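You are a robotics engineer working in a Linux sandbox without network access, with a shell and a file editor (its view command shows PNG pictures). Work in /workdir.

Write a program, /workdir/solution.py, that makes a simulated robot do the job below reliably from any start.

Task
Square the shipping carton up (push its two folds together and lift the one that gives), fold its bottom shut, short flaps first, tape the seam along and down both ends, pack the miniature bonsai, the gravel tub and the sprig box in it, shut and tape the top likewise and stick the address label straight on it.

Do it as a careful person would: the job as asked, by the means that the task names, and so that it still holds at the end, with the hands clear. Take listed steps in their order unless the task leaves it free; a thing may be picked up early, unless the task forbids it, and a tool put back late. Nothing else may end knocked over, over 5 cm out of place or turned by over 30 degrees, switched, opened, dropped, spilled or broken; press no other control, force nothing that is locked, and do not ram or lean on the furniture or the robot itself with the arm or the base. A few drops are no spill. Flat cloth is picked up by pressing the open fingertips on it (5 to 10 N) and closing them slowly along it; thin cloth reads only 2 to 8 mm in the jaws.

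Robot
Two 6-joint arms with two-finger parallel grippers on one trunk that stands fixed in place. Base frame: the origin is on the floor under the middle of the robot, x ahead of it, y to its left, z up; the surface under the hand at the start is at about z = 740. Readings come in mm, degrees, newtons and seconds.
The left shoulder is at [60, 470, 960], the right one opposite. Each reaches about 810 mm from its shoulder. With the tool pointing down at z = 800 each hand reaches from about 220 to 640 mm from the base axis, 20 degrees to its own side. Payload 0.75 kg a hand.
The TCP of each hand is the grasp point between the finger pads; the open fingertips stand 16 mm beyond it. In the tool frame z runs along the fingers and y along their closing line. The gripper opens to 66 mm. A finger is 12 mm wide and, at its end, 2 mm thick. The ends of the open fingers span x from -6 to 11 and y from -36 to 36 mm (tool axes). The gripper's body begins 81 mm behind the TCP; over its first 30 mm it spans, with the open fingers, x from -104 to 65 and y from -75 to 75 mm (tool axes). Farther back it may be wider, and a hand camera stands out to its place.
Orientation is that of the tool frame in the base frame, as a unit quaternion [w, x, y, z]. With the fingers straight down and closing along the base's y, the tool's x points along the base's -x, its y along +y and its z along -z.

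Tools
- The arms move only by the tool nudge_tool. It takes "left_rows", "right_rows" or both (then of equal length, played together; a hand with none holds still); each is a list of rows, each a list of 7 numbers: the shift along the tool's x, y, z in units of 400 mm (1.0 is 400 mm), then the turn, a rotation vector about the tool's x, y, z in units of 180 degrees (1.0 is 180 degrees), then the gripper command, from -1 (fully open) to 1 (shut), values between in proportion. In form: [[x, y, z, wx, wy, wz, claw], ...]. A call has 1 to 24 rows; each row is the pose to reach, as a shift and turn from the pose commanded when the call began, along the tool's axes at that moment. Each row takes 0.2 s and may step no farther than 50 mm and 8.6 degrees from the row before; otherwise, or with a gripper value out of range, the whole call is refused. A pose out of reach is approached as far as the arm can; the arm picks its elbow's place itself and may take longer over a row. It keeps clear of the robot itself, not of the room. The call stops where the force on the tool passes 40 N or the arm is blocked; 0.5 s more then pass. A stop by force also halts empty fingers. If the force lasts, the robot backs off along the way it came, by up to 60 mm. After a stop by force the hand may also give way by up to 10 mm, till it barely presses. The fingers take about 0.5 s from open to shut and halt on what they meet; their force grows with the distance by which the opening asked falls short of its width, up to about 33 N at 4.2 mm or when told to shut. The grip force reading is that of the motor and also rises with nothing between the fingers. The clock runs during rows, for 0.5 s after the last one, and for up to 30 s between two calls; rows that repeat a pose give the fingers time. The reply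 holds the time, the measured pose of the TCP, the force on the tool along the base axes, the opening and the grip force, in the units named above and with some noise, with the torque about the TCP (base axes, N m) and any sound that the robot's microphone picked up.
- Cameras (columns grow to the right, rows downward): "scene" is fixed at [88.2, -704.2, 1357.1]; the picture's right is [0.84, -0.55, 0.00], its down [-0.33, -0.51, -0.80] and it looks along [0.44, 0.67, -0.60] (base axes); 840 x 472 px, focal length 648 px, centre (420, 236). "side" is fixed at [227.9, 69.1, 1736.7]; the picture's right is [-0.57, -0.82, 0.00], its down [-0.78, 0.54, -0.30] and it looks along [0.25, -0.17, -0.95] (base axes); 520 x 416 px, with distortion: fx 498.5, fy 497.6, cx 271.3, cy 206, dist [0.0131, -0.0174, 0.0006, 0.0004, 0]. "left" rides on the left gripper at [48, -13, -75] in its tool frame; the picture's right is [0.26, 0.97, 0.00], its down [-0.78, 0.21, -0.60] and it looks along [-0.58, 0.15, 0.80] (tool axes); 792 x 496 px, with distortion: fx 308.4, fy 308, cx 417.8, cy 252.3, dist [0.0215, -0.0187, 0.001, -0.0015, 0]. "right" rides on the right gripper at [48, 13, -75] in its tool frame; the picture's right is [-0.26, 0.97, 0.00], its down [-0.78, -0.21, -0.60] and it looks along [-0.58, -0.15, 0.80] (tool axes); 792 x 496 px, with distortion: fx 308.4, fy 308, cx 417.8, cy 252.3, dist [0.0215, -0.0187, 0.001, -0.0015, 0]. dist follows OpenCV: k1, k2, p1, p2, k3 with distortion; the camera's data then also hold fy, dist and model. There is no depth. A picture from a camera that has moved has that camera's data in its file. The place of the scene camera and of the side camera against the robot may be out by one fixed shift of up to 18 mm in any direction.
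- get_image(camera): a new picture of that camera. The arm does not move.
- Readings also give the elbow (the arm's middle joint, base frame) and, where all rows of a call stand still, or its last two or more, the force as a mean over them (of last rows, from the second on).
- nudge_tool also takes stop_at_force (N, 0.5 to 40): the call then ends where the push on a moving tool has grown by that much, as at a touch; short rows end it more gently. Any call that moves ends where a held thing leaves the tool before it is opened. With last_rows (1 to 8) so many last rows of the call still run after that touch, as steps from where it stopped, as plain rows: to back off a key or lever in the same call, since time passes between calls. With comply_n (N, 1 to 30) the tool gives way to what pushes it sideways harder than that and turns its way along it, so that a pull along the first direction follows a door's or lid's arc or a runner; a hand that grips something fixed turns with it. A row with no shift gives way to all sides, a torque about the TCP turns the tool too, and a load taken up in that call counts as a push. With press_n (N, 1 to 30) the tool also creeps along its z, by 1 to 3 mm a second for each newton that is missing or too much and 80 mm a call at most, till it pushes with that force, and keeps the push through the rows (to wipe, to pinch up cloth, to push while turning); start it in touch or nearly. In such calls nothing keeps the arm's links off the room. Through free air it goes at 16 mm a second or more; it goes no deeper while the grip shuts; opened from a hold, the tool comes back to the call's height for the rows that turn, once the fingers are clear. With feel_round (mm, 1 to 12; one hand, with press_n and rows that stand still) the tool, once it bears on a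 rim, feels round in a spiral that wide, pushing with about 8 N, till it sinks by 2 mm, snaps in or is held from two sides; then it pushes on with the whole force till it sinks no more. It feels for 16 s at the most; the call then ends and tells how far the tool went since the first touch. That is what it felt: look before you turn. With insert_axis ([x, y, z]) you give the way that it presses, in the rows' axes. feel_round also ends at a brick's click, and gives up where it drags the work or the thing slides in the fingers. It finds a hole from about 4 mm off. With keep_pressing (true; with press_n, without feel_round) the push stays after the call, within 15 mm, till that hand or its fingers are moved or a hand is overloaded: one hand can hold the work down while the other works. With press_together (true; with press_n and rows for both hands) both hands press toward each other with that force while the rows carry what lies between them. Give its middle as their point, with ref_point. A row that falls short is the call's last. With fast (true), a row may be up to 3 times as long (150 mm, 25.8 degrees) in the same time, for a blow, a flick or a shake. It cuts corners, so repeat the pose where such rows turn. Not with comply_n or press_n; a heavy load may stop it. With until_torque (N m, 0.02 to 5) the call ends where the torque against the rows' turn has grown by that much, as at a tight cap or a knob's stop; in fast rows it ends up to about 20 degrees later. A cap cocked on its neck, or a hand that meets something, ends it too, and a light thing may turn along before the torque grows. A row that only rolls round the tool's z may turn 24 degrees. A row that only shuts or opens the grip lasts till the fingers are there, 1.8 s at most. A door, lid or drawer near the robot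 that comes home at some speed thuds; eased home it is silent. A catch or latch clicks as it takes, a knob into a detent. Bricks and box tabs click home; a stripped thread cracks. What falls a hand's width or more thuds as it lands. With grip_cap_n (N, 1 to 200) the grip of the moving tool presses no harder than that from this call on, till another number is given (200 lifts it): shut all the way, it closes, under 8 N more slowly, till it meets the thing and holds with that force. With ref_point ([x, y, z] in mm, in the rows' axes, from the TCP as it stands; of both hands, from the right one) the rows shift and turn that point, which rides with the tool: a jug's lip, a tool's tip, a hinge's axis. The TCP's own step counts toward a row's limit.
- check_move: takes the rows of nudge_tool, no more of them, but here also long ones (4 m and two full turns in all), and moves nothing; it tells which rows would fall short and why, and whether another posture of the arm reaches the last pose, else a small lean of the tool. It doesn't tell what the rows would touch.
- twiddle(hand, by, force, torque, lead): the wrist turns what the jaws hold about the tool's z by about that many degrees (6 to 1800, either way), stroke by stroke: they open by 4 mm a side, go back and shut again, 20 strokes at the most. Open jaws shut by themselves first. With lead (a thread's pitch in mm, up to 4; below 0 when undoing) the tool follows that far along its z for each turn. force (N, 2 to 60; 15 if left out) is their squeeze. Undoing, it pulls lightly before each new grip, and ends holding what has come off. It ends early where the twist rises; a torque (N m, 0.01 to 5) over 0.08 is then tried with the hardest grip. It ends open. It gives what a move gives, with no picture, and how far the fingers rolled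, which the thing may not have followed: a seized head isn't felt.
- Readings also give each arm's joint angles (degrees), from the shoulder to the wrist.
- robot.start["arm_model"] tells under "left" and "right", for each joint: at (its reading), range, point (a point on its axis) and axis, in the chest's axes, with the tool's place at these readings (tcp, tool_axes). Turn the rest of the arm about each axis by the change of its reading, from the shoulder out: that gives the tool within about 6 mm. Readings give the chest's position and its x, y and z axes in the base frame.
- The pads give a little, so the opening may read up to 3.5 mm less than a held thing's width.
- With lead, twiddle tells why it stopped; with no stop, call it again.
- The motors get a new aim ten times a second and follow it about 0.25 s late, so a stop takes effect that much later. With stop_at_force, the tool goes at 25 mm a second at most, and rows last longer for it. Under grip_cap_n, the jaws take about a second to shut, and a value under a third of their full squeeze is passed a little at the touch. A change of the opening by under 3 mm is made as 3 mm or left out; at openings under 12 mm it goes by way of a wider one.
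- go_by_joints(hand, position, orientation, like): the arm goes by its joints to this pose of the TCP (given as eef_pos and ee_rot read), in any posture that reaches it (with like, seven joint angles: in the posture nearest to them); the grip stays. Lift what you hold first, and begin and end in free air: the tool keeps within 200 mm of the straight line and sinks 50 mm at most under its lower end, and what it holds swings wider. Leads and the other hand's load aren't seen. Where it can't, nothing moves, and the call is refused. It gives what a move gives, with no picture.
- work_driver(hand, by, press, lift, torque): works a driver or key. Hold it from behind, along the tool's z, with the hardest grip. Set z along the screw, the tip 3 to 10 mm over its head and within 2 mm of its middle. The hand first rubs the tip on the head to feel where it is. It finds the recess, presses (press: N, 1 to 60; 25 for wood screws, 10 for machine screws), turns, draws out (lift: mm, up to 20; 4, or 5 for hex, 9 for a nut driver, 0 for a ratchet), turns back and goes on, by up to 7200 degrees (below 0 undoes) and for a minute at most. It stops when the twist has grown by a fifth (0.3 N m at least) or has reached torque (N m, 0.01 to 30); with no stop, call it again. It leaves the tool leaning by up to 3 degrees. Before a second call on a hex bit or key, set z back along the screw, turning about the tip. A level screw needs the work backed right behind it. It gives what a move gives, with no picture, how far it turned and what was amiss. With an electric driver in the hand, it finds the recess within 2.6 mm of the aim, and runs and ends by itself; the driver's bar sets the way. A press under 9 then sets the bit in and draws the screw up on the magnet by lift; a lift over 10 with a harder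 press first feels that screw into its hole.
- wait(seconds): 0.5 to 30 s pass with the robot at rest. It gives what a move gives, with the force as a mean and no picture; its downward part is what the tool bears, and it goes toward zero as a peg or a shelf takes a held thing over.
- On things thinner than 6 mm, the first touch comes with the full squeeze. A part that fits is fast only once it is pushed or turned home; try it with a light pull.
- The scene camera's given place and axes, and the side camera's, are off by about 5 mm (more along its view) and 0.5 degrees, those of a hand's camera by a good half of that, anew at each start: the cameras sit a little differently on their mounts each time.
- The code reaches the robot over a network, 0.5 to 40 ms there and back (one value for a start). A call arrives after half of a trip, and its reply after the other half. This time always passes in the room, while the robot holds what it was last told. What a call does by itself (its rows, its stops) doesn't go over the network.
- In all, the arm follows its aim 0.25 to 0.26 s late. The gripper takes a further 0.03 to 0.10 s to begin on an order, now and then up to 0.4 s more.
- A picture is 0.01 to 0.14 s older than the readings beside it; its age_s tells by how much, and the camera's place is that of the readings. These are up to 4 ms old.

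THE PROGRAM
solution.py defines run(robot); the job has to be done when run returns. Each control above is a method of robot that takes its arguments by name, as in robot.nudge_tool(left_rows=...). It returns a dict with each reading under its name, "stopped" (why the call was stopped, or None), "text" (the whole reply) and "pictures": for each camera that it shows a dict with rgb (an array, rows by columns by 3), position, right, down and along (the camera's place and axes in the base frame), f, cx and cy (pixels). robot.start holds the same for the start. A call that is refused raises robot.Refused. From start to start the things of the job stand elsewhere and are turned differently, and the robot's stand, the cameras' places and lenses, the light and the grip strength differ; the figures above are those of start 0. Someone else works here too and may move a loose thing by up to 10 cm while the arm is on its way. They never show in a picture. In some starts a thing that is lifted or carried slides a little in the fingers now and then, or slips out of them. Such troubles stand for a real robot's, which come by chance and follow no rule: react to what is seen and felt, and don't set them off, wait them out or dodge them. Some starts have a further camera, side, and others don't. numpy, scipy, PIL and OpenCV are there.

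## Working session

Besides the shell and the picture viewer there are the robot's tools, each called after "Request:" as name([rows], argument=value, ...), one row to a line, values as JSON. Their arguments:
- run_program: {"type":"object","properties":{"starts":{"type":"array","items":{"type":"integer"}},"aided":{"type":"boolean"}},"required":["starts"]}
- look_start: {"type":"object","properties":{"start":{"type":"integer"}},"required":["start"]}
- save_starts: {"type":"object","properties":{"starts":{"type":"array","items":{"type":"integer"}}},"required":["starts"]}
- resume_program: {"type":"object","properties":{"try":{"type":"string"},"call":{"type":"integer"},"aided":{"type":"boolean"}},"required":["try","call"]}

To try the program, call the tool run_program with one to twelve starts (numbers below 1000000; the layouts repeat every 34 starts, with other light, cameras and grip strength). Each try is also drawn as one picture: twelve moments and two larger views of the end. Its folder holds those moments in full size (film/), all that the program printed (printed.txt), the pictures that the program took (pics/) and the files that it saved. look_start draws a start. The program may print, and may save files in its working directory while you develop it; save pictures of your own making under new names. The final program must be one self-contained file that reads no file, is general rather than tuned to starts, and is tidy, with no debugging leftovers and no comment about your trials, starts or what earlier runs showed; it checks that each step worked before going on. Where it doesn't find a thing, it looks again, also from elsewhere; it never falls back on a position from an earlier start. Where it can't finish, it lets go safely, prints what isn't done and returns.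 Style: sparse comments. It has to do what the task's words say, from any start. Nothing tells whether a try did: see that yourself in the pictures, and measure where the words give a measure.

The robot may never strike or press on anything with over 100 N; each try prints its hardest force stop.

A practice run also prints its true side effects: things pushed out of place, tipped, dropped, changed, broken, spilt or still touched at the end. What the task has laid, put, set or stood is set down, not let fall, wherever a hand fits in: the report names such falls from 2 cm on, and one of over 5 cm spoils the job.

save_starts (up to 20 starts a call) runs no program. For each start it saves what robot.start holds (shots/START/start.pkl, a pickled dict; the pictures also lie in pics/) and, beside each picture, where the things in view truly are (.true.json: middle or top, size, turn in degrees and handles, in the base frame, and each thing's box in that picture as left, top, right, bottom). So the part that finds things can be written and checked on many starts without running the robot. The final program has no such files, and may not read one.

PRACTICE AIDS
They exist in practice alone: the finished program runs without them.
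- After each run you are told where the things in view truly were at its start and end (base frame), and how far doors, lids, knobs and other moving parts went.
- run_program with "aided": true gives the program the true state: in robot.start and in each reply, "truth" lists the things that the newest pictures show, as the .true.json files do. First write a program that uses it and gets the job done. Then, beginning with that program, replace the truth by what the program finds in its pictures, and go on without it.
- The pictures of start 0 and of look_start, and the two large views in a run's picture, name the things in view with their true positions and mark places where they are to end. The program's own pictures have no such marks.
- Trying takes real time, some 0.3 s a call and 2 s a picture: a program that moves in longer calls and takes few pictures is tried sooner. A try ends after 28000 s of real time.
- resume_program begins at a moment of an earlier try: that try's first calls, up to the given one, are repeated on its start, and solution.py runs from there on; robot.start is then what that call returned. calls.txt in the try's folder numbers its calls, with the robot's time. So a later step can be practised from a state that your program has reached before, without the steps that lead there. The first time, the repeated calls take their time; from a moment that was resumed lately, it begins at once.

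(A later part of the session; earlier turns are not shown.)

Request:
run_program(starts=[41,42,43,45,48,49,50,51,52,53], aided=true)

```text
start 41: the program ran to its end; ended at 2124 s after 1481 calls; force stops 0; side effects: none; picture: runs/111_start41/film.png
truly, at the start (base frame, mm): shipping carton middle [450.0, -55.0, 742.0], turned -90.0 degrees; miniature bonsai middle [456.0, 315.0, 783.0], turned -162.0 degrees; shipping carton inside top [400.0, -55.0, 818.0], turned -90.0 degrees; gravel tub middle [312.0, 283.0, 771.0], turned 174.0 degrees; sprig box middle [315.0, 152.0, 757.0], turned -12.0 degrees; address label middle [555.0, 220.0, 815.0], turned -90.0 degrees; shipping carton front bottom flap middle [356.0, -55.0, 742.0], turned to 0.0 degrees (shut 90.0, open 0.0); shipping carton left bottom flap middle [360.0, -20.0, 748.0], turned to 0.0 degrees (shut 90.0, open 0.0); shipping carton back bottom flap middle [356.0, -205.0, 751.0], turned to 0.0 degrees (shut 90.0, open 0.0); shipping carton left wall middle [450.0, -20.0, 748.0], turned to 2.0 degrees (shut 90.0, open 0.0); shipping carton back wall middle [450.0, -205.0, 751.0], turned to 178.0 degrees (shut 90.0, open 0.0); shipping carton left top flap middle [540.0, -20.0, 748.0], turned to 0.0 degrees (shut 90.0, open 0.0); shipping carton front top flap middle [544.0, -55.0, 742.0], turned to 0.0 degrees (shut 90.0, open 0.0); shipping carton back top flap middle [544.0, -205.0, 751.0], turned to 0.0 degrees (shut 90.0, open 0.0); label feeder middle [581.0, 220.0, 777.0], turned -90.0 degrees; red tape gun middle [464.0, -456.0, 769.0], turned 10.0 degrees
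truly, at the end (base frame, mm): shipping carton middle [417.0, -104.0, 797.0], turned -49.0 degrees; miniature bonsai middle [376.0, -164.0, 788.0], turned -5.0 degrees; gravel tub middle [416.0, -208.0, 778.0], turned -93.0 degrees; sprig box middle [324.0, -111.0, 765.0], turned -51.0 degrees; address label middle [346.0, -170.0, 855.0], turned -139.0 degrees; shipping carton right top flap middle [408.0, -210.0, 849.0], turned to 90.0 degrees (shut 90.0, open 0.0); shipping carton back top flap middle [331.0, -181.0, 853.0], turned to 90.3 degrees (shut 90.0, open 0.0); red tape gun middle [469.0, -457.0, 769.0], turned 10.0 degrees; shipping carton right wall middle [433.0, -239.0, 797.0], turned to 89.5 degrees (shut 90.0, open 0.0); shipping carton back wall middle [302.0, -206.0, 797.0], turned to 90.5 degrees (shut 90.0, open 0.0); shipping carton front top flap middle [388.0, -129.0, 853.0], turned to 90.2 degrees (shut 90.0, open 0.0); shipping carton left top flap middle [311.0, -99.0, 849.0], turned to 90.0 degrees (shut 90.0, open 0.0); shipping carton back bottom flap middle [331.0, -181.0, 742.0], turned to 90.0 degrees (shut 90.0, open 0.0); label feeder middle [581.0, 220.0, 777.0], turned -90.0 degrees; shipping carton front bottom flap middle [388.0, -129.0, 742.0], turned to 90.0 degrees (shut 90.0, open 0.0); shipping carton left wall middle [286.0, -71.0, 797.0], turned to 89.5 degrees (shut 90.0, open 0.0)
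truly, parts that move: shipping carton front bottom flap turns from 90 (shut) to 0 (open) degrees: 0 at the start, -4.2 to 90.3 on the way, 90 at the end; shipping carton left bottom flap turns from 90 (shut) to 0 (open) degrees: 0 at the start, 0 to 142.1 on the way, 89.7 at the end; shipping carton back bottom flap turns from 90 (shut) to 0 (open) degrees: 0 at the start, -6.2 to 90.3 on the way, 90 at the end; shipping carton left wall turns from 90 (shut) to 0 (open) degrees: 2 at the start, 2 to 135 on the way, 89.5 at the end; shipping carton back wall turns from 90 (shut) to 0 (open) degrees: 178 at the start, 45 to 178 on the way, 90.5 at the end; shipping carton left top flap turns from 90 (shut) to 0 (open) degrees: 0 at the start, 0 to 141.8 on the way, 90 at the end; shipping carton front top flap turns from 90 (shut) to 0 (open) degrees: 0 at the start, -44.3 to 90.3 on the way, 90.2 at the end; shipping carton back top flap turns from 90 (shut) to 0 (open) degrees: 0 at the start, -44.1 to 90.3 on the way, 90.3 at the end

start 42: the program ran to its end; ended at 1347 s after 1145 calls; force stops 0; side effects: none; picture: runs/111_start42/film.png
truly, at the start (base frame, mm): shipping carton middle [420.0, -168.0, 742.0], turned -91.0 degrees; miniature bonsai middle [497.0, 26.0, 783.0], turned -38.0 degrees; shipping carton inside top [371.0, -167.0, 818.0], turned -91.0 degrees; gravel tub middle [311.0, -4.0, 771.0], turned -116.0 degrees; sprig box middle [422.0, 232.0, 757.0], turned 98.0 degrees; address label middle [531.0, 196.0, 815.0], turned -62.0 degrees; shipping carton left bottom flap middle [331.0, -131.0, 748.0], turned to 0.0 degrees (shut 90.0, open 0.0); shipping carton front bottom flap middle [327.0, -166.0, 742.0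], turned to 0.0 degrees (shut 90.0, open 0.0); shipping carton left wall middle [421.0, -132.0, 748.0], turned to 2.0 degrees (shut 90.0, open 0.0); shipping carton back bottom flap middle [325.0, -316.0, 751.0], turned to 0.0 degrees (shut 90.0, open 0.0); shipping carton back wall middle [419.0, -317.0, 751.0], turned to 178.0 degrees (shut 90.0, open 0.0); shipping carton left top flap middle [511.0, -134.0, 748.0], turned to 0.0 degrees (shut 90.0, open 0.0); shipping carton front top flap middle [514.0, -169.0, 742.0], turned to 0.0 degrees (shut 90.0, open 0.0); label feeder middle [554.0, 208.0, 777.0], turned -62.0 degrees; shipping carton back top flap middle [512.0, -319.0, 751.0], turned to 0.0 degrees (shut 90.0, open 0.0)
truly, at the end (base frame, mm): shipping carton middle [433.0, -121.0, 797.0], turned -50.0 degrees; miniature bonsai middle [383.0, -179.0, 788.0], turned 145.0 degrees; shipping carton inside top [375.0, -171.0, 748.0], turned -50.0 degrees; gravel tub middle [427.0, -227.0, 778.0], turned 66.0 degrees; sprig box middle [333.0, -123.0, 765.0], turned 131.0 degrees; address label middle [352.0, -184.0, 855.0], turned -139.0 degrees; shipping carton right top flap middle [422.0, -228.0, 849.0], turned to 89.9 degrees (shut 90.0, open 0.0); shipping carton back top flap middle [346.0, -197.0, 853.0], turned to 90.2 degrees (shut 90.0, open 0.0); shipping carton back wall middle [317.0, -222.0, 797.0], turned to 90.7 degrees (shut 90.0, open 0.0); shipping carton right wall middle [447.0, -257.0, 797.0], turned to 89.3 degrees (shut 90.0, open 0.0); shipping carton front top flap middle [404.0, -146.0, 853.0], turned to 90.2 degrees (shut 90.0, open 0.0); shipping carton left top flap middle [328.0, -115.0, 849.0], turned to 89.9 degrees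 (shut 90.0, open 0.0); shipping carton back bottom flap middle [346.0, -197.0, 742.0], turned to 90.0 degrees (shut 90.0, open 0.0); label feeder middle [554.0, 208.0, 777.0], turned -62.0 degrees; shipping carton front bottom flap middle [404.0, -146.0, 742.0], turned to 90.0 degrees (shut 90.0, open 0.0); shipping carton left wall middle [302.0, -87.0, 797.0], turned to 89.3 degrees (shut 90.0, open 0.0)
truly, parts that move: shipping carton left bottom flap turns from 90 (shut) to 0 (open) degrees: 0 at the start, -1.1 to 140.9 on the way, 89.7 at the end; shipping carton front bottom flap turns from 90 (shut) to 0 (open) degrees: 0 at the start, -3.1 to 90.3 on the way, 90 at the end; shipping carton left wall turns from 90 (shut) to 0 (open) degrees: 2 at the start, 2 to 134.6 on the way, 89.3 at the end; shipping carton back bottom flap turns from 90 (shut) to 0 (open) degrees: 0 at the start, -5.9 to 90.3 on the way, 90 at the end; shipping carton back wall turns from 90 (shut) to 0 (open) degrees: 178 at the start, 45.4 to 178 on the way, 90.7 at the end; shipping carton left top flap turns from 90 (shut) to 0 (open) degrees: 0 at the start, 0 to 140.7 on the way, 89.9 at the end; shipping carton front top flap turns from 90 (shut) to 0 (open) degrees: 0 at the start, -44 to 90.3 on the way, 90.2 at the end; shipping carton back top flap turns from 90 (shut) to 0 (open) degrees: 0 at the start, -45.4 to 90.3 on the way, 90.2 at the end

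start 43: the program ran to its end; ended at 1312 s after 1125 calls; force stops 0; side effects: none; picture: runs/111_start43/film.png
truly, at the start (base frame, mm): shipping carton middle [361.0, -144.0, 742.0], turned -88.0 degrees; miniature bonsai middle [442.0, 59.0, 783.0], turned 154.0 degrees; shipping carton inside top [311.0, -145.0, 818.0], turned -88.0 degrees; gravel tub middle [336.0, 252.0, 771.0], turned -30.0 degrees; sprig box middle [340.0, 126.0, 757.0], turned -158.0 degrees; address label middle [506.0, 202.0, 815.0], turned -100.0 degrees; shipping carton left bottom flap middle [270.0, -112.0, 748.0], turned to 0.0 degrees (shut 90.0, open 0.0); shipping carton left wall middle [360.0, -109.0, 748.0], turned to 2.0 degrees (shut 90.0, open 0.0); shipping carton front bottom flap middle [267.0, -147.0, 742.0], turned to 0.0 degrees (shut 90.0, open 0.0); shipping carton back wall middle [366.0, -293.0, 751.0], turned to 178.0 degrees (shut 90.0, open 0.0); shipping carton back bottom flap middle [273.0, -297.0, 751.0], turned to 0.0 degrees (shut 90.0, open 0.0); shipping carton left top flap middle [450.0, -105.0, 748.0], turned to 0.0 degrees (shut 90.0, open 0.0); shipping carton front top flap middle [455.0, -140.0, 742.0], turned to 0.0 degrees (shut 90.0, open 0.0); shipping carton right bottom flap middle [278.0, -332.0, 744.0], turned to -0.0 degrees (shut 90.0, open 0.0); shipping carton right wall middle [368.0, -329.0, 744.0], turned to 2.0 degrees (shut 90.0, open 0.0); shipping carton back top flap middle [460.0, -290.0, 751.0], turned to 0.0 degrees (shut 90.0, open 0.0)
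truly, at the end (base frame, mm): miniature bonsai middle [390.0, -175.0, 788.0], turned -32.0 degrees; shipping carton inside top [380.0, -168.0, 748.0], turned -48.0 degrees; gravel tub middle [436.0, -225.0, 778.0], turned 128.0 degrees; sprig box middle [339.0, -124.0, 765.0], turned 129.0 degrees; address label middle [365.0, -180.0, 855.0], turned -138.0 degrees; shipping carton right top flap middle [430.0, -223.0, 849.0], turned to 89.9 degrees (shut 90.0, open 0.0); shipping carton back top flap middle [352.0, -194.0, 853.0], turned to 90.3 degrees (shut 90.0, open 0.0); shipping carton back wall middle [324.0, -220.0, 797.0], turned to 90.6 degrees (shut 90.0, open 0.0); shipping carton right wall middle [455.0, -252.0, 797.0], turned to 89.4 degrees (shut 90.0, open 0.0); shipping carton front top flap middle [409.0, -142.0, 853.0], turned to 90.2 degrees (shut 90.0, open 0.0); red tape gun middle [510.0, -499.0, 769.0], turned 8.0 degrees; shipping carton left top flap middle [332.0, -113.0, 849.0], turned to 90.0 degrees (shut 90.0, open 0.0); shipping carton back bottom flap middle [352.0, -194.0, 742.0], turned to 90.0 degrees (shut 90.0, open 0.0); label feeder middle [531.0, 197.0, 777.0], turned -100.0 degrees; shipping carton front bottom flap middle [409.0, -142.0, 742.0], turned to 90.0 degrees (shut 90.0, open 0.0); shipping carton left wall middle [307.0, -85.0, 797.0], turned to 89.4 degrees (shut 90.0, open 0.0)
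truly, parts that move: shipping carton left bottom flap turns from 90 (shut) to 0 (open) degrees: 0 at the start, 0 to 140.9 on the way, 89.7 at the end; shipping carton left wall turns from 90 (shut) to 0 (open) degrees: 2 at the start, 2 to 133.3 on the way, 89.4 at the end; shipping carton front bottom flap turns from 90 (shut) to 0 (open) degrees: 0 at the start, -4.2 to 90.3 on the way, 90 at the end; shipping carton back wall turns from 90 (shut) to 0 (open) degrees: 178 at the start, 46.7 to 178 on the way, 90.6 at the end; shipping carton back bottom flap turns from 90 (shut) to 0 (open) degrees: 0 at the start, -6.2 to 90.3 on the way, 90 at the end; shipping carton left top flap turns from 90 (shut) to 0 (open) degrees: 0 at the start, 0 to 141 on the way, 90 at the end; shipping carton front top flap turns from 90 (shut) to 0 (open) degrees: 0 at the start, -44.9 to 90.3 on the way, 90.2 at the end; shipping carton right bottom flap turns from 90 (shut) to 0 (open) degrees: -0 at the start, -2.2 to 140.6 on the way, 89.7 at the end

start 45: the program ran to its end; ended at 1232 s after 1042 calls; force stops 0; side effects: none; picture: runs/111_start45/film.png
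truly, at the start (base frame, mm): shipping carton middle [500.0, -5.0, 742.0], turned -90.0 degrees; miniature bonsai middle [369.0, 172.0, 783.0], turned -42.0 degrees; shipping carton inside top [450.0, -5.0, 818.0], turned -90.0 degrees; gravel tub middle [516.0, 314.0, 771.0], turned -155.0 degrees; sprig box middle [372.0, 273.0, 757.0], turned 163.0 degrees; address label middle [605.0, 270.0, 815.0], turned -90.0 degrees; label feeder middle [631.0, 270.0, 777.0], turned -90.0 degrees; shipping carton back bottom flap middle [406.0, -155.0, 751.0], turned to 0.0 degrees (shut 90.0, open 0.0); shipping carton front bottom flap middle [406.0, -5.0, 742.0], turned to 0.0 degrees (shut 90.0, open 0.0); shipping carton left bottom flap middle [410.0, 30.0, 748.0], turned to 0.0 degrees (shut 90.0, open 0.0); shipping carton right bottom flap middle [410.0, -190.0, 744.0], turned to -0.0 degrees (shut 90.0, open 0.0); shipping carton back wall middle [500.0, -155.0, 751.0], turned to 178.0 degrees (shut 90.0, open 0.0); shipping carton left wall middle [500.0, 30.0, 748.0], turned to 2.0 degrees (shut 90.0, open 0.0); shipping carton right wall middle [500.0, -190.0, 744.0], turned to 2.0 degrees (shut 90.0, open 0.0); shipping carton back top flap middle [594.0, -155.0, 751.0], turned to 0.0 degrees (shut 90.0, open 0.0)
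truly, at the end (base frame, mm): shipping carton middle [426.0, -111.0, 797.0], turned -47.0 degrees; miniature bonsai middle [381.0, -174.0, 788.0], turned 127.0 degrees; shipping carton inside top [370.0, -164.0, 748.0], turned -47.0 degrees; gravel tub middle [427.0, -220.0, 778.0], turned -142.0 degrees; sprig box middle [327.0, -120.0, 765.0], turned 133.0 degrees; address label middle [354.0, -175.0, 855.0], turned -137.0 degrees; shipping carton right top flap middle [421.0, -219.0, 849.0], turned to 90.0 degrees (shut 90.0, open 0.0); shipping carton back top flap middle [343.0, -192.0, 853.0], turned to 90.3 degrees (shut 90.0, open 0.0); shipping carton back wall middle [315.0, -218.0, 797.0], turned to 90.7 degrees (shut 90.0, open 0.0); shipping carton right wall middle [447.0, -246.0, 797.0], turned to 89.3 degrees (shut 90.0, open 0.0); red tape gun middle [519.0, -407.0, 769.0], turned 12.0 degrees; shipping carton front top flap middle [399.0, -138.0, 853.0], turned to 90.3 degrees (shut 90.0, open 0.0); shipping carton left top flap middle [321.0, -111.0, 849.0], turned to 90.0 degrees (shut 90.0, open 0.0); shipping carton back bottom flap middle [343.0, -192.0, 742.0], turned to 90.0 degrees (shut 90.0, open 0.0); shipping carton front bottom flap middle [399.0, -138.0, 742.0], turned to 90.0 degrees (shut 90.0, open 0.0); shipping carton left wall middle [294.0, -83.0, 797.0], turned to 89.3 degrees (shut 90.0, open 0.0)
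truly, parts that move: shipping carton back bottom flap turns from 90 (shut) to 0 (open) degrees: 0 at the start, -5.6 to 90.3 on the way, 90 at the end; shipping carton front bottom flap turns from 90 (shut) to 0 (open) degrees: 0 at the start, -1.6 to 90.3 on the way, 90 at the end; shipping carton left bottom flap turns from 90 (shut) to 0 (open) degrees: 0 at the start, 0 to 141 on the way, 89.7 at the end; shipping carton right bottom flap turns from 90 (shut) to 0 (open) degrees: -0 at the start, -1.4 to 141.3 on the way, 89.7 at the end; shipping carton back wall turns from 90 (shut) to 0 (open) degrees: 178 at the start, 46 to 178 on the way, 90.7 at the end; shipping carton left wall turns from 90 (shut) to 0 (open) degrees: 2 at the start, 2 to 134 on the way, 89.3 at the end; shipping carton right wall turns from 90 (shut) to 0 (open) degrees: 2 at the start, 2 to 134 on the way, 89.3 at the end; shipping carton back top flap turns from 90 (shut) to 0 (open) degrees: 0 at the start, -44.6 to 90.3 on the way, 90.3 at the end

start 48: the program ran to its end; ended at 1250 s after 1099 calls; force stops 0; side effects: none; picture: runs/111_start48/film.png
truly, at the start (base frame, mm): shipping carton middle [476.0, -144.0, 742.0], turned -72.0 degrees; miniature bonsai middle [618.0, -74.0, 783.0], turned 147.0 degrees; shipping carton inside top [429.0, -160.0, 818.0], turned -72.0 degrees; gravel tub middle [438.0, 86.0, 771.0], turned 43.0 degrees; sprig box middle [326.0, 23.0, 757.0], turned -81.0 degrees; address label middle [595.0, 84.0, 815.0], turned -74.0 degrees; shipping carton left bottom flap middle [380.0, -139.0, 748.0], turned to 0.0 degrees (shut 90.0, open 0.0); shipping carton front bottom flap middle [387.0, -174.0, 742.0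], turned to 0.0 degrees (shut 90.0, open 0.0); shipping carton back bottom flap middle [434.0, -316.0, 751.0], turned to 0.0 degrees (shut 90.0, open 0.0); shipping carton left wall middle [465.0, -111.0, 748.0], turned to 2.0 degrees (shut 90.0, open 0.0); shipping carton right bottom flap middle [449.0, -348.0, 744.0], turned to -0.0 degrees (shut 90.0, open 0.0); shipping carton back wall middle [523.0, -286.0, 751.0], turned to 178.0 degrees (shut 90.0, open 0.0); shipping carton right wall middle [534.0, -320.0, 744.0], turned to 2.0 degrees (shut 90.0, open 0.0); shipping carton left top flap middle [550.0, -82.0, 748.0], turned to 0.0 degrees (shut 90.0, open 0.0); shipping carton front top flap middle [565.0, -114.0, 742.0], turned to 0.0 degrees (shut 90.0, open 0.0); shipping carton back top flap middle [612.0, -257.0, 751.0], turned to 0.0 degrees (shut 90.0, open 0.0)
truly, at the end (base frame, mm): miniature bonsai middle [379.0, -177.0, 788.0], turned -20.0 degrees; shipping carton inside top [370.0, -168.0, 748.0], turned -49.0 degrees; gravel tub middle [425.0, -228.0, 778.0], turned -149.0 degrees; sprig box middle [328.0, -124.0, 765.0], turned -51.0 degrees; address label middle [352.0, -183.0, 855.0], turned -140.0 degrees; shipping carton right top flap middle [418.0, -225.0, 849.0], turned to 90.0 degrees (shut 90.0, open 0.0); shipping carton back top flap middle [342.0, -194.0, 853.0], turned to 90.3 degrees (shut 90.0, open 0.0); shipping carton back wall middle [313.0, -219.0, 797.0], turned to 90.6 degrees (shut 90.0, open 0.0); shipping carton right wall middle [443.0, -254.0, 797.0], turned to 89.4 degrees (shut 90.0, open 0.0); shipping carton front top flap middle [399.0, -143.0, 853.0], turned to 90.2 degrees (shut 90.0, open 0.0); red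 tape gun middle [485.0, -572.0, 769.0], turned 25.0 degrees; shipping carton left top flap middle [323.0, -113.0, 849.0], turned to 90.0 degrees (shut 90.0, open 0.0); shipping carton back bottom flap middle [342.0, -194.0, 742.0], turned to 90.0 degrees (shut 90.0, open 0.0); shipping carton front bottom flap middle [399.0, -143.0, 742.0], turned to 90.0 degrees (shut 90.0, open 0.0); shipping carton left wall middle [297.0, -84.0, 797.0], turned to 89.4 degrees (shut 90.0, open 0.0); shipping carton left bottom flap middle [323.0, -113.0, 745.0], turned to 89.7 degrees (shut 90.0, open 0.0)
truly, parts that move: shipping carton left bottom flap turns from 90 (shut) to 0 (open) degrees: 0 at the start, 0 to 141.3 on the way, 89.7 at the end; shipping carton front bottom flap turns from 90 (shut) to 0 (open) degrees: 0 at the start, -4.8 to 90.3 on the way, 90 at the end; shipping carton back bottom flap turns from 90 (shut) to 0 (open) degrees: 0 at the start, -4.6 to 90.3 on the way, 90 at the end; shipping carton left wall turns from 90 (shut) to 0 (open) degrees: 2 at the start, 2 to 134.6 on the way, 89.4 at the end; shipping carton right bottom flap turns from 90 (shut) to 0 (open) degrees: -0 at the start, -1.5 to 140.9 on the way, 89.7 at the end; shipping carton back wall turns from 90 (shut) to 0 (open) degrees: 178 at the start, 45.4 to 178 on the way, 90.6 at the end; shipping carton right wall turns from 90 (shut) to 0 (open) degrees: 2 at the start, 2 to 134.6 on the way, 89.4 at the end; shipping carton left top flap turns from 90 (shut) to 0 (open) degrees: 0 at the start, 0 to 141.3 on the way, 90 at the end

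start 49: the program ran to its end; ended at 1268 s after 1089 calls; force stops 0; side effects: none; picture: runs/111_start49/film.png
truly, at the start (base frame, mm): shipping carton middle [394.0, -117.0, 742.0], turned -85.0 degrees; miniature bonsai middle [432.0, 63.0, 783.0], turned 2.0 degrees; shipping carton inside top [345.0, -122.0, 818.0], turned -85.0 degrees; gravel tub middle [539.0, 153.0, 771.0], turned -123.0 degrees; sprig box middle [383.0, 191.0, 757.0], turned 101.0 degrees; address label middle [660.0, 99.0, 815.0], turned -98.0 degrees; shipping carton left bottom flap middle [301.0, -90.0, 748.0], turned to 0.0 degrees (shut 90.0, open 0.0); shipping carton front bottom flap middle [301.0, -125.0, 742.0], turned to 0.0 degrees (shut 90.0, open 0.0); shipping carton left wall middle [391.0, -82.0, 748.0], turned to 2.0 degrees (shut 90.0, open 0.0); shipping carton left top flap middle [481.0, -74.0, 748.0], turned to 0.0 degrees (shut 90.0, open 0.0); shipping carton back bottom flap middle [314.0, -275.0, 751.0], turned to 0.0 degrees (shut 90.0, open 0.0); shipping carton back wall middle [407.0, -266.0, 751.0], turned to 178.0 degrees (shut 90.0, open 0.0); shipping carton front top flap middle [488.0, -109.0, 742.0], turned to 0.0 degrees (shut 90.0, open 0.0); shipping carton right bottom flap middle [321.0, -309.0, 744.0], turned to -0.0 degrees (shut 90.0, open 0.0); shipping carton right wall middle [410.0, -302.0, 744.0], turned to 2.0 degrees (shut 90.0, open 0.0); shipping carton back top flap middle [501.0, -258.0, 751.0], turned to 0.0 degrees (shut 90.0, open 0.0)
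truly, at the end (base frame, mm): miniature bonsai middle [388.0, -176.0, 788.0], turned -173.0 degrees; shipping carton inside top [378.0, -166.0, 748.0], turned -48.0 degrees; gravel tub middle [433.0, -225.0, 778.0], turned -37.0 degrees; sprig box middle [334.0, -123.0, 765.0], turned 130.0 degrees; address label middle [361.0, -179.0, 855.0], turned -139.0 degrees; shipping carton right top flap middle [427.0, -222.0, 849.0], turned to 90.0 degrees (shut 90.0, open 0.0); shipping carton back top flap middle [350.0, -193.0, 853.0], turned to 90.3 degrees (shut 90.0, open 0.0); shipping carton back wall middle [321.0, -218.0, 797.0], turned to 90.5 degrees (shut 90.0, open 0.0); shipping carton right wall middle [452.0, -250.0, 797.0], turned to 89.5 degrees (shut 90.0, open 0.0); shipping carton front top flap middle [407.0, -140.0, 853.0], turned to 90.2 degrees (shut 90.0, open 0.0); red tape gun middle [513.0, -513.0, 769.0], turned -5.0 degrees; shipping carton left top flap middle [329.0, -111.0, 849.0], turned to 90.0 degrees (shut 90.0, open 0.0); shipping carton back bottom flap middle [350.0, -193.0, 742.0], turned to 90.0 degrees (shut 90.0, open 0.0); shipping carton front bottom flap middle [407.0, -140.0, 742.0], turned to 90.0 degrees (shut 90.0, open 0.0); shipping carton left wall middle [304.0, -83.0, 797.0], turned to 89.5 degrees (shut 90.0, open 0.0); shipping carton left bottom flap middle [329.0, -111.0, 745.0], turned to 89.7 degrees (shut 90.0, open 0.0)
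truly, parts that move: shipping carton left bottom flap turns from 90 (shut) to 0 (open) degrees: 0 at the start, 0 to 141.6 on the way, 89.7 at the end; shipping carton front bottom flap turns from 90 (shut) to 0 (open) degrees: 0 at the start, -5.9 to 90.3 on the way, 90 at the end; shipping carton left wall turns from 90 (shut) to 0 (open) degrees: 2 at the start, 2 to 135 on the way, 89.5 at the end; shipping carton left top flap turns from 90 (shut) to 0 (open) degrees: 0 at the start, 0 to 141 on the way, 90 at the end; shipping carton back bottom flap turns from 90 (shut) to 0 (open) degrees: 0 at the start, -5.8 to 90.3 on the way, 90 at the end; shipping carton back wall turns from 90 (shut) to 0 (open) degrees: 178 at the start, 45 to 178 on the way, 90.5 at the end; shipping carton front top flap turns from 90 (shut) to 0 (open) degrees: 0 at the start, -44.7 to 90.3 on the way, 90.2 at the end; shipping carton right bottom flap turns from 90 (shut) to 0 (open) degrees: -0 at the start, -3.1 to 140.9 on the way, 89.7 at the end

start 50: the program ran to its end; ended at 1110 s after 654 calls; force stops 0; side effects: none; picture: runs/111_start50/film.png
truly, at the start (base frame, mm): shipping carton middle [483.0, -195.0, 742.0], turned -93.0 degrees; miniature bonsai middle [435.0, 8.0, 783.0], turned -175.0 degrees; shipping carton inside top [433.0, -192.0, 818.0], turned -93.0 degrees; gravel tub middle [527.0, 232.0, 771.0], turned -67.0 degrees; sprig box middle [350.0, 42.0, 757.0], turned 79.0 degrees; address label middle [572.0, 60.0, 815.0], turned -103.0 degrees; shipping carton front bottom flap middle [389.0, -190.0, 742.0], turned to 0.0 degrees (shut 90.0, open 0.0); shipping carton left bottom flap middle [395.0, -155.0,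 748.0], turned to 0.0 degrees (shut 90.0, open 0.0); shipping carton back bottom flap middle [382.0, -340.0, 751.0], turned to 0.0 degrees (shut 90.0, open 0.0); shipping carton left wall middle [485.0, -160.0, 748.0], turned to 2.0 degrees (shut 90.0, open 0.0); shipping carton back wall middle [476.0, -344.0, 751.0], turned to 178.0 degrees (shut 90.0, open 0.0); shipping carton right bottom flap middle [385.0, -375.0, 744.0], turned to -0.0 degrees (shut 90.0, open 0.0); label feeder middle [597.0, 54.0, 777.0], turned -103.0 degrees; shipping carton right wall middle [474.0, -380.0, 744.0], turned to 2.0 degrees (shut 90.0, open 0.0); shipping carton left top flap middle [574.0, -164.0, 748.0], turned to 0.0 degrees (shut 90.0, open 0.0); shipping carton front top flap middle [577.0, -199.0, 742.0], turned to 0.0 degrees (shut 90.0, open 0.0)
truly, at the end (base frame, mm): shipping carton middle [336.0, -229.0, 871.0], turned -51.0 degrees; miniature bonsai middle [440.0, 369.0, 783.0], turned -138.0 degrees; shipping carton inside top [395.0, -180.0, 921.0], turned -51.0 degrees; gravel tub middle [531.0, 309.0, 771.0], turned -58.0 degrees; sprig box middle [349.0, 311.0, 757.0], turned 105.0 degrees; address label middle [572.0, 60.0, 815.0], turned -103.0 degrees; shipping carton front bottom flap middle [359.0, -210.0, 950.0], turned to 53.2 degrees (shut 90.0, open 0.0); shipping carton right bottom flap middle [443.0, -238.0, 925.0], turned to 88.0 degrees (shut 90.0, open 0.0); shipping carton right wall middle [467.0, -268.0, 871.0], turned to 88.9 degrees (shut 90.0, open 0.0); shipping carton back bottom flap middle [433.0, -153.0, 950.0], turned to 53.2 degrees (shut 90.0, open 0.0); shipping carton left bottom flap middle [349.0, -125.0, 925.0], turned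 to 88.0 degrees (shut 90.0, open 0.0); shipping carton front top flap middle [337.0, -228.0, 778.0], turned to 1.5 degrees (shut 90.0, open 0.0); shipping carton right top flap middle [467.0, -268.0, 782.0], turned to -0.3 degrees (shut 90.0, open 0.0); shipping carton back wall middle [456.0, -134.0, 871.0], turned to 91.1 degrees (shut 90.0, open 0.0); shipping carton left wall middle [325.0, -95.0, 871.0], turned to 88.9 degrees (shut 90.0, open 0.0); shipping carton back top flap middle [456.0, -135.0, 778.0], turned to 1.7 degrees (shut 90.0, open 0.0)
truly, parts that move: shipping carton front bottom flap turns from 90 (shut) to 0 (open) degrees: 0 at the start, -5.2 to 90.3 on the way, 53.2 at the end; shipping carton left bottom flap turns from 90 (shut) to 0 (open) degrees: 0 at the start, 0 to 141.3 on the way, 88 at the end; shipping carton back bottom flap turns from 90 (shut) to 0 (open) degrees: 0 at the start, -4.9 to 90.3 on the way, 53.2 at the end; shipping carton left wall turns from 90 (shut) to 0 (open) degrees: 2 at the start, 2 to 135 on the way, 88.9 at the end; shipping carton back wall turns from 90 (shut) to 0 (open) degrees: 178 at the start, 45 to 178 on the way, 91.1 at the end; shipping carton right bottom flap turns from 90 (shut) to 0 (open) degrees: -0 at the start, -0 to 141 on the way, 88 at the end; shipping carton right wall turns from 90 (shut) to 0 (open) degrees: 2 at the start, 2 to 135 on the way, 88.9 at the end; shipping carton left top flap turns from 90 (shut) to 0 (open) degrees: 0 at the start, 0 to 0.6 on the way, 0.6 at the end

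start 51: the program ran to its end; ended at 1281 s after 1122 calls; force stops 0; side effects: none; picture: runs/111_start51/film.png
truly, at the start (base frame, mm): shipping carton middle [447.0, -139.0, 742.0], turned -84.0 degrees; miniature bonsai middle [419.0, 225.0, 783.0], turned -153.0 degrees; shipping carton inside top [398.0, -144.0, 818.0], turned -84.0 degrees; gravel tub middle [459.0, 75.0, 771.0], turned 81.0 degrees; sprig box middle [343.0, 60.0, 757.0], turned -38.0 degrees; address label middle [575.0, 217.0, 815.0], turned -86.0 degrees; shipping carton left bottom flap middle [354.0, -113.0, 748.0], turned to 0.0 degrees (shut 90.0, open 0.0); shipping carton front bottom flap middle [354.0, -148.0, 742.0], turned to 0.0 degrees (shut 90.0, open 0.0); shipping carton left wall middle [444.0, -104.0, 748.0], turned to 2.0 degrees (shut 90.0, open 0.0); shipping carton back bottom flap middle [369.0, -297.0, 751.0], turned to 0.0 degrees (shut 90.0, open 0.0); shipping carton right bottom flap middle [376.0, -332.0, 744.0], turned to -0.0 degrees (shut 90.0, open 0.0); shipping carton back wall middle [462.0, -288.0, 751.0], turned to 178.0 degrees (shut 90.0, open 0.0); shipping carton left top flap middle [533.0, -95.0, 748.0], turned to 0.0 degrees (shut 90.0, open 0.0); shipping carton front top flap middle [540.0, -129.0, 742.0], turned to 0.0 degrees (shut 90.0, open 0.0); shipping carton right wall middle [465.0, -323.0, 744.0], turned to 2.0 degrees (shut 90.0, open 0.0)
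truly, at the end (base frame, mm): shipping carton middle [434.0, -123.0, 797.0], turned -49.0 degrees; miniature bonsai middle [386.0, -184.0, 788.0], turned 10.0 degrees; shipping carton inside top [376.0, -173.0, 748.0], turned -49.0 degrees; gravel tub middle [430.0, -230.0, 778.0], turned -97.0 degrees; sprig box middle [333.0, -126.0, 765.0], turned -50.0 degrees; address label middle [357.0, -185.0, 855.0], turned -140.0 degrees; shipping carton right top flap middle [425.0, -229.0, 849.0], turned to 89.9 degrees (shut 90.0, open 0.0); shipping carton back top flap middle [348.0, -200.0, 853.0], turned to 90.3 degrees (shut 90.0, open 0.0); shipping carton back wall middle [319.0, -225.0, 797.0], turned to 90.7 degrees (shut 90.0, open 0.0); shipping carton right wall middle [450.0, -258.0, 797.0], turned to 89.3 degrees (shut 90.0, open 0.0); shipping carton front top flap middle [405.0, -148.0, 853.0], turned to 90.2 degrees (shut 90.0, open 0.0); red tape gun middle [484.0, -543.0, 769.0], turned -8.0 degrees; shipping carton left top flap middle [328.0, -118.0, 849.0], turned to 89.9 degrees (shut 90.0, open 0.0); shipping carton back bottom flap middle [348.0, -200.0, 742.0], turned to 90.0 degrees (shut 90.0, open 0.0); shipping carton front bottom flap middle [405.0, -148.0, 742.0], turned to 90.0 degrees (shut 90.0, open 0.0); shipping carton left wall middle [303.0, -90.0, 797.0], turned to 89.3 degrees (shut 90.0, open 0.0)
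truly, parts that move: shipping carton left bottom flap turns from 90 (shut) to 0 (open) degrees: 0 at the start, 0 to 141.2 on the way, 89.7 at the end; shipping carton front bottom flap turns from 90 (shut) to 0 (open) degrees: 0 at the start, -3.4 to 90.3 on the way, 90 at the end; shipping carton left wall turns from 90 (shut) to 0 (open) degrees: 2 at the start, 2 to 134.7 on the way, 89.3 at the end; shipping carton back bottom flap turns from 90 (shut) to 0 (open) degrees: 0 at the start, -5.9 to 90.3 on the way, 90 at the end; shipping carton right bottom flap turns from 90 (shut) to 0 (open) degrees: -0 at the start, -0.1 to 141.1 on the way, 89.7 at the end; shipping carton back wall turns from 90 (shut) to 0 (open) degrees: 178 at the start, 45.3 to 178 on the way, 90.7 at the end; shipping carton left top flap turns from 90 (shut) to 0 (open) degrees: 0 at the start, 0 to 141 on the way, 89.9 at the end; shipping carton front top flap turns from 90 (shut) to 0 (open) degrees: 0 at the start, -45 to 90.3 on the way, 90.2 at the end

start 52: the program ran to its end; ended at 1587 s after 1396 calls; force stops 0; side effects: none; picture: runs/111_start52/film.png
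truly, at the start (base frame, mm): shipping carton middle [408.0, -123.0, 742.0], turned -68.0 degrees; miniature bonsai middle [354.0, 69.0, 783.0], turned -130.0 degrees; shipping carton inside top [362.0, -141.0, 818.0], turned -68.0 degrees; gravel tub middle [439.0, 98.0, 771.0], turned 11.0 degrees; sprig box middle [338.0, 218.0, 757.0], turned -15.0 degrees; address label middle [605.0, 147.0, 815.0], turned -89.0 degrees; shipping carton front bottom flap middle [321.0, -158.0, 742.0], turned to 0.0 degrees (shut 90.0, open 0.0); shipping carton left bottom flap middle [312.0, -124.0, 748.0], turned to 0.0 degrees (shut 90.0, open 0.0); shipping carton back bottom flap middle [376.0, -297.0, 751.0], turned to 0.0 degrees (shut 90.0, open 0.0); shipping carton left wall middle [395.0, -90.0, 748.0], turned to 2.0 degrees (shut 90.0, open 0.0); shipping carton back wall middle [463.0, -262.0, 751.0], turned to 178.0 degrees (shut 90.0, open 0.0); shipping carton right bottom flap middle [393.0, -328.0, 744.0], turned to -0.0 degrees (shut 90.0, open 0.0); shipping carton right wall middle [477.0, -295.0, 744.0], turned to 2.0 degrees (shut 90.0, open 0.0); shipping carton front top flap middle [495.0, -88.0, 742.0], turned to 0.0 degrees (shut 90.0, open 0.0); shipping carton left top flap middle [479.0, -57.0, 748.0], turned to 0.0 degrees (shut 90.0, open 0.0); shipping carton back top flap middle [551.0, -228.0, 751.0], turned to 0.0 degrees (shut 90.0, open 0.0)
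truly, at the end (base frame, mm): shipping carton middle [433.0, -121.0, 797.0], turned -50.0 degrees; miniature bonsai middle [382.0, -178.0, 786.0], turned 48.0 degrees; shipping carton inside top [373.0, -170.0, 748.0], turned -50.0 degrees; gravel tub middle [427.0, -227.0, 778.0], turned -176.0 degrees; sprig box middle [333.0, -122.0, 765.0], turned -53.0 degrees; address label middle [356.0, -183.0, 855.0], turned -141.0 degrees; shipping carton right top flap middle [420.0, -227.0, 849.0], turned to 90.0 degrees (shut 90.0, open 0.0); shipping carton back top flap middle [344.0, -196.0, 853.0], turned to 90.3 degrees (shut 90.0, open 0.0); shipping carton back wall middle [315.0, -220.0, 797.0], turned to 90.5 degrees (shut 90.0, open 0.0); shipping carton right wall middle [445.0, -257.0, 797.0], turned to 89.5 degrees (shut 90.0, open 0.0); shipping carton front top flap middle [403.0, -145.0, 853.0], turned to 90.2 degrees (shut 90.0, open 0.0); red tape gun middle [507.0, -480.0, 769.0], turned 12.0 degrees; shipping carton left top flap middle [327.0, -114.0, 849.0], turned to 90.0 degrees (shut 90.0, open 0.0); shipping carton back bottom flap middle [344.0, -196.0, 742.0], turned to 90.0 degrees (shut 90.0, open 0.0); shipping carton front bottom flap middle [403.0, -145.0, 742.0], turned to 90.0 degrees (shut 90.0, open 0.0); shipping carton left wall middle [302.0, -84.0, 797.0], turned to 89.5 degrees (shut 90.0, open 0.0)
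truly, parts that move: shipping carton front bottom flap turns from 90 (shut) to 0 (open) degrees: 0 at the start, -3.7 to 90.3 on the way, 90 at the end; shipping carton left bottom flap turns from 90 (shut) to 0 (open) degrees: 0 at the start, 0 to 141.8 on the way, 89.7 at the end; shipping carton back bottom flap turns from 90 (shut) to 0 (open) degrees: 0 at the start, -5.7 to 90.3 on the way, 90 at the end; shipping carton left wall turns from 90 (shut) to 0 (open) degrees: 2 at the start, 2 to 133.4 on the way, 89.5 at the end; shipping carton back wall turns from 90 (shut) to 0 (open) degrees: 178 at the start, 46.6 to 178 on the way, 90.5 at the end; shipping carton right bottom flap turns from 90 (shut) to 0 (open) degrees: -0 at the start, -0.1 to 141.2 on the way, 89.7 at the end; shipping carton right wall turns from 90 (shut) to 0 (open) degrees: 2 at the start, 2 to 133.4 on the way, 89.5 at the end; shipping carton front top flap turns from 90 (shut) to 0 (open) degrees: 0 at the start, -45.6 to 90.3 on the way, 90.2 at the end

start 53: the program ran to its end; ended at 1384 s after 1175 calls; force stops 0; side effects: none; picture: runs/111_start53/film.png
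truly, at the start (base frame, mm): shipping carton middle [380.0, -149.0, 742.0], turned -91.0 degrees; miniature bonsai middle [410.0, 76.0, 783.0], turned 73.0 degrees; shipping carton inside top [330.0, -148.0, 818.0], turned -91.0 degrees; gravel tub middle [343.0, 211.0, 771.0], turned -37.0 degrees; sprig box middle [312.0, 47.0, 757.0], turned -175.0 degrees; address label middle [599.0, 128.0, 815.0], turned -83.0 degrees; label feeder middle [625.0, 131.0, 777.0], turned -83.0 degrees; shipping carton left bottom flap middle [290.0, -113.0, 748.0], turned to 0.0 degrees (shut 90.0, open 0.0); shipping carton front bottom flap middle [286.0, -148.0, 742.0], turned to 0.0 degrees (shut 90.0, open 0.0); shipping carton left wall middle [380.0, -113.0, 748.0], turned to 2.0 degrees (shut 90.0, open 0.0); shipping carton back bottom flap middle [284.0, -297.0, 751.0], turned to 0.0 degrees (shut 90.0, open 0.0); shipping carton left top flap middle [470.0, -114.0, 748.0], turned to 0.0 degrees (shut 90.0, open 0.0); shipping carton back wall middle [378.0, -298.0, 751.0], turned to 178.0 degrees (shut 90.0, open 0.0); shipping carton front top flap middle [473.0, -149.0, 742.0], turned to 0.0 degrees (shut 90.0, open 0.0); shipping carton back top flap middle [472.0, -299.0, 751.0], turned to 0.0 degrees (shut 90.0, open 0.0)
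truly, at the end (base frame, mm): shipping carton middle [439.0, -119.0, 797.0], turned -50.0 degrees; miniature bonsai middle [390.0, -179.0, 788.0], turned -110.0 degrees; shipping carton inside top [380.0, -168.0, 748.0], turned -50.0 degrees; gravel tub middle [429.0, -228.0, 778.0], turned 145.0 degrees; sprig box middle [337.0, -122.0, 765.0], turned 130.0 degrees; address label middle [360.0, -178.0, 855.0], turned -140.0 degrees; shipping carton right top flap middle [428.0, -225.0, 849.0], turned to 90.0 degrees (shut 90.0, open 0.0); shipping carton back top flap middle [352.0, -195.0, 853.0], turned to 90.3 degrees (shut 90.0, open 0.0); shipping carton back wall middle [323.0, -220.0, 797.0], turned to 90.7 degrees (shut 90.0, open 0.0); red tape gun middle [444.0, -497.0, 769.0], turned 7.0 degrees; shipping carton right wall middle [453.0, -254.0, 797.0], turned to 89.3 degrees (shut 90.0, open 0.0); shipping carton front top flap middle [410.0, -143.0, 853.0], turned to 90.2 degrees (shut 90.0, open 0.0); shipping carton left top flap middle [333.0, -113.0, 849.0], turned to 90.0 degrees (shut 90.0, open 0.0); shipping carton back bottom flap middle [352.0, -195.0, 742.0], turned to 90.0 degrees (shut 90.0, open 0.0); shipping carton front bottom flap middle [410.0, -143.0, 742.0], turned to 90.0 degrees (shut 90.0, open 0.0); shipping carton left wall middle [308.0, -84.0, 797.0], turned to 89.3 degrees (shut 90.0, open 0.0)
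truly, parts that move: shipping carton left bottom flap turns from 90 (shut) to 0 (open) degrees: 0 at the start, 0 to 141 on the way, 89.7 at the end; shipping carton front bottom flap turns from 90 (shut) to 0 (open) degrees: 0 at the start, -3.2 to 90.3 on the way, 90 at the end; shipping carton left wall turns from 90 (shut) to 0 (open) degrees: 2 at the start, 2 to 133 on the way, 89.3 at the end; shipping carton back bottom flap turns from 90 (shut) to 0 (open) degrees: 0 at the start, -6.4 to 90.3 on the way, 90 at the end; shipping carton left top flap turns from 90 (shut) to 0 (open) degrees: 0 at the start, 0 to 140.8 on the way, 90 at the end; shipping carton back wall turns from 90 (shut) to 0 (open) degrees: 178 at the start, 47 to 178 on the way, 90.7 at the end; shipping carton front top flap turns from 90 (shut) to 0 (open) degrees: 0 at the start, -45.9 to 90.3 on the way, 90.2 at the end; shipping carton back top flap turns from 90 (shut) to 0 (open) degrees: 0 at the start, -45.4 to 90.3 on the way, 90.3 at the end
```

```bash
cd /workdir; ./out 111 'Trouble|^[a-z_]+:[0-9]|review|Not done|right gun|not found' 170 | head -90
```

```text
# runs/111_start41
Trouble in the step "fold the bottom flaps": the left short flap does not stay down
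fold_flaps:1416 fold_short_flaps:923
313 review <384,78,-87.7 s87.4 81,83,-1.9,0.6> 95 |T 381,71 y-88 t90 fb-1 ft1 lb86 lw87
804 not found bonsai 461,313,0 77 457,319,1.3 33 0.4,0.4,2.4 |T 456,315,783 y-162 t0
807 not found bonsai 461,313,0 77 457,321,2.7 41 0.6,0.6,2.7 |T 456,315,783 y-162 t0
813 not found bonsai 461,313,0 77 458,314,-2.6 40 0.4,0.4,2.5 |T 456,315,783 y-162 t0
Trouble in the step "fold the top flaps": the left short flap does not stay down
fold_flaps:1416 fold_short_flaps:923
945 review <352,99,-98.3 s92.4B 81,64,-20,-20> 93 |T 348,93 y-99 t90 kt-20 ft-21 lt86 lw88 rt62
Trouble in the step "fold the top flaps": the left short flap does not stay down
fold_flaps:1416 fold_short_flaps:923
1031 review <346,94,-97.3 s92.4B 81,64,-21,-20> 96 |T 342,88 y-98 t90 kt-20 ft-21 lt86 lw88 rt63
# runs/111_start42
Trouble in the step "tape the bottom": the carton has slid out of reach
tape:1421
394 review <398,-181,-56.5 s89.8 89,85,51,51> 95 |T 394,-186 y-57 t90 kb50 kt1 fb50 ft1 lb87 lw90 rb87
# runs/111_start43
Trouble in the step "put the tape gun back again": stopped in row 6 (right hand): the held thing left the tool; the commanded pose is now the measured one
put_gun:1133 move:220 play:204 check:213
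1028 review <379,-172,-49.0 s90.3B 95,95,83,90> 91 |T 381,-168 y-49 t90 kt90 ft90 lt90 rt90
# runs/111_start45
# runs/111_start48
# runs/111_start49
# runs/111_start50
63 not found label 750,-150,-75 50 755,-150,-83 12.9 2.3,1.6,1.6 |T 572,60,815 y-103 t0
66 not found label 755,-190,-55 27 758,-190,-56 29 3.7,3.2,4.2 |T 572,60,815 y-103 t0
69 not found label 435,435,-65 31 435,435,-65 0 10,10,8 |T 572,60,815 y-103 t0
72 not found label 755,-190,-55 27 758,-189,-58 29 3.8,3.3,4.2 |T 572,60,815 y-103 t0
75 not found label 755,-190,-95 29 752,-196,-86 27 1.1,1.9,1.6 |T 572,60,815 y-103 t0
78 not found label 680,435,-95 40 680,435,-95 0 10,10,8 |T 572,60,815 y-103 t0
81 not found label 675,435,-65 43 675,435,-65 0 10,10,8 |T 572,60,815 y-103 t0
84 not found label 625,410,-40 47 625,410,-40 0 10,10,8 |T 572,60,815 y-103 t0
Trouble in the step "find the things": the label was not found
survey:690 find:625
Trouble in the step "tape the bottom": stopped in row 8 (right hand): the held thing left the tool; the commanded pose is now the measured one
tape:1422 lay_tape:1245 move:220 play:204 check:213
458 review <392,-182,-50.9 s89.3B 0.1,0.8,0.1,1.2> 84 |T 396,-182 y-51 t90 kb53 kt2 fb53 ft2 lb88 lw89 rb88
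461 not found tape gun 689,-377,126 16.9 725,-377,124 92 3,3,3 |T 730,-377,769 y124 t0
Trouble in the step "tape the bottom": the gun on its roll was not found
recover:1450 right_gun:1182 close_in:761 find:625
512 review <391,-182,-50.6 s88.5B -1.1,1.4,1.2,0.4> 73 |T 396,-182 y-51 t90 kt2 ft2 lw89
Trouble in the step "tape the bottom": the gun on its roll was not found
recover:1450 right_gun:1182 close_in:761 find:625
563 review <391,-182,-50.6 s88.4B -0.9,1.8,0.7,0.7> 74 |T 396,-182 y-51 t90 kt2 ft2 lw89
Trouble in the step "tape the bottom": the gun on its roll was not found
recover:1450 right_gun:1182 close_in:761 find:625
615 review <391,-182,-50.5 s88.1B -1.3,2,0.7,0.6> 73 |T 396,-182 y-51 t90 kt2 ft2 lw89
Trouble in the step "tape the bottom": the gun on its roll was not found
recover:1450 right_gun:1182 close_in:761 find:625
Not done: tape the bottom, put the tape gun back, turn the carton over, spread the top flaps, pack the items, fold the top flaps, tape the top, put the tape gun back agai
# runs/111_start51
Trouble in the step "tape the bottom": stopped in row 1 (left hand): the held thing left the tool; the commanded pose is now the measured one
tape:1420 hold_shut:971 play:204 check:213
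390 review <376,-126,-43.4 s87.9 87,85,45,45> 96 |T 374,-130 y-44 t90 kb44 fb44 lb88 lw88 rb88
# runs/111_start52
Trouble in the step "tape the top": stopped in row 6 (right hand): the held thing left the tool; the commanded pose is now the measured one
tape:1422 lay_tape:1244 travel:293 play:204 check:213
888 review <382,-177,-50.3 s90.1B 90,90,53,53> 96 |T 377,-177 y-51 t90 kt52 ft53 lt88 lw90 rt87
891 not found tape gun 412,-573,96 -3.2 412,-573,96 0 3,3,3 |T 627,-647,767 y40 t176
894 not found tape gun 587,-573,54 -16 594,-585,53 7.7 3,3,3 |T 627,-647,767 y40 t176
897 not found tape gun 465,-725,-156 28 484,-743,-148 36 1.4,1.9,1.1 |T 627,-647,767 y40 t176
906 right gun overturned gun 632,-645,40 632,-645,40
Trouble in the step "tape the top": the tape did not take
tape:1422 lay_tape:1247
1141 review <381,-175,-50.2 s90.0B 95,95,77,85> 93 |T 376,-176 y-50 t90 kt90 ft90 lt90 lw90 rt90
# runs/111_start53
Trouble in the step "tape the bottom": the carton has slid out of reach
tape:1421
391 review <374,-172,-55.2 s87.1 90,90,51,50> 90 |T 372,-170 y-55 t90 kb51 fb51 ft2 lb89 lw87 rb89
Trouble in the step "pack the items": the gravel tub has slipped out
pack_all:1353 pack:1343 move:220 play:204 check:213
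738 review <343,50,-100.3 s92.1B 0.8,0.6,-19.2,-21> 91 |T 343,54 y-100 t90 kt-21 ft-21 lw88
```

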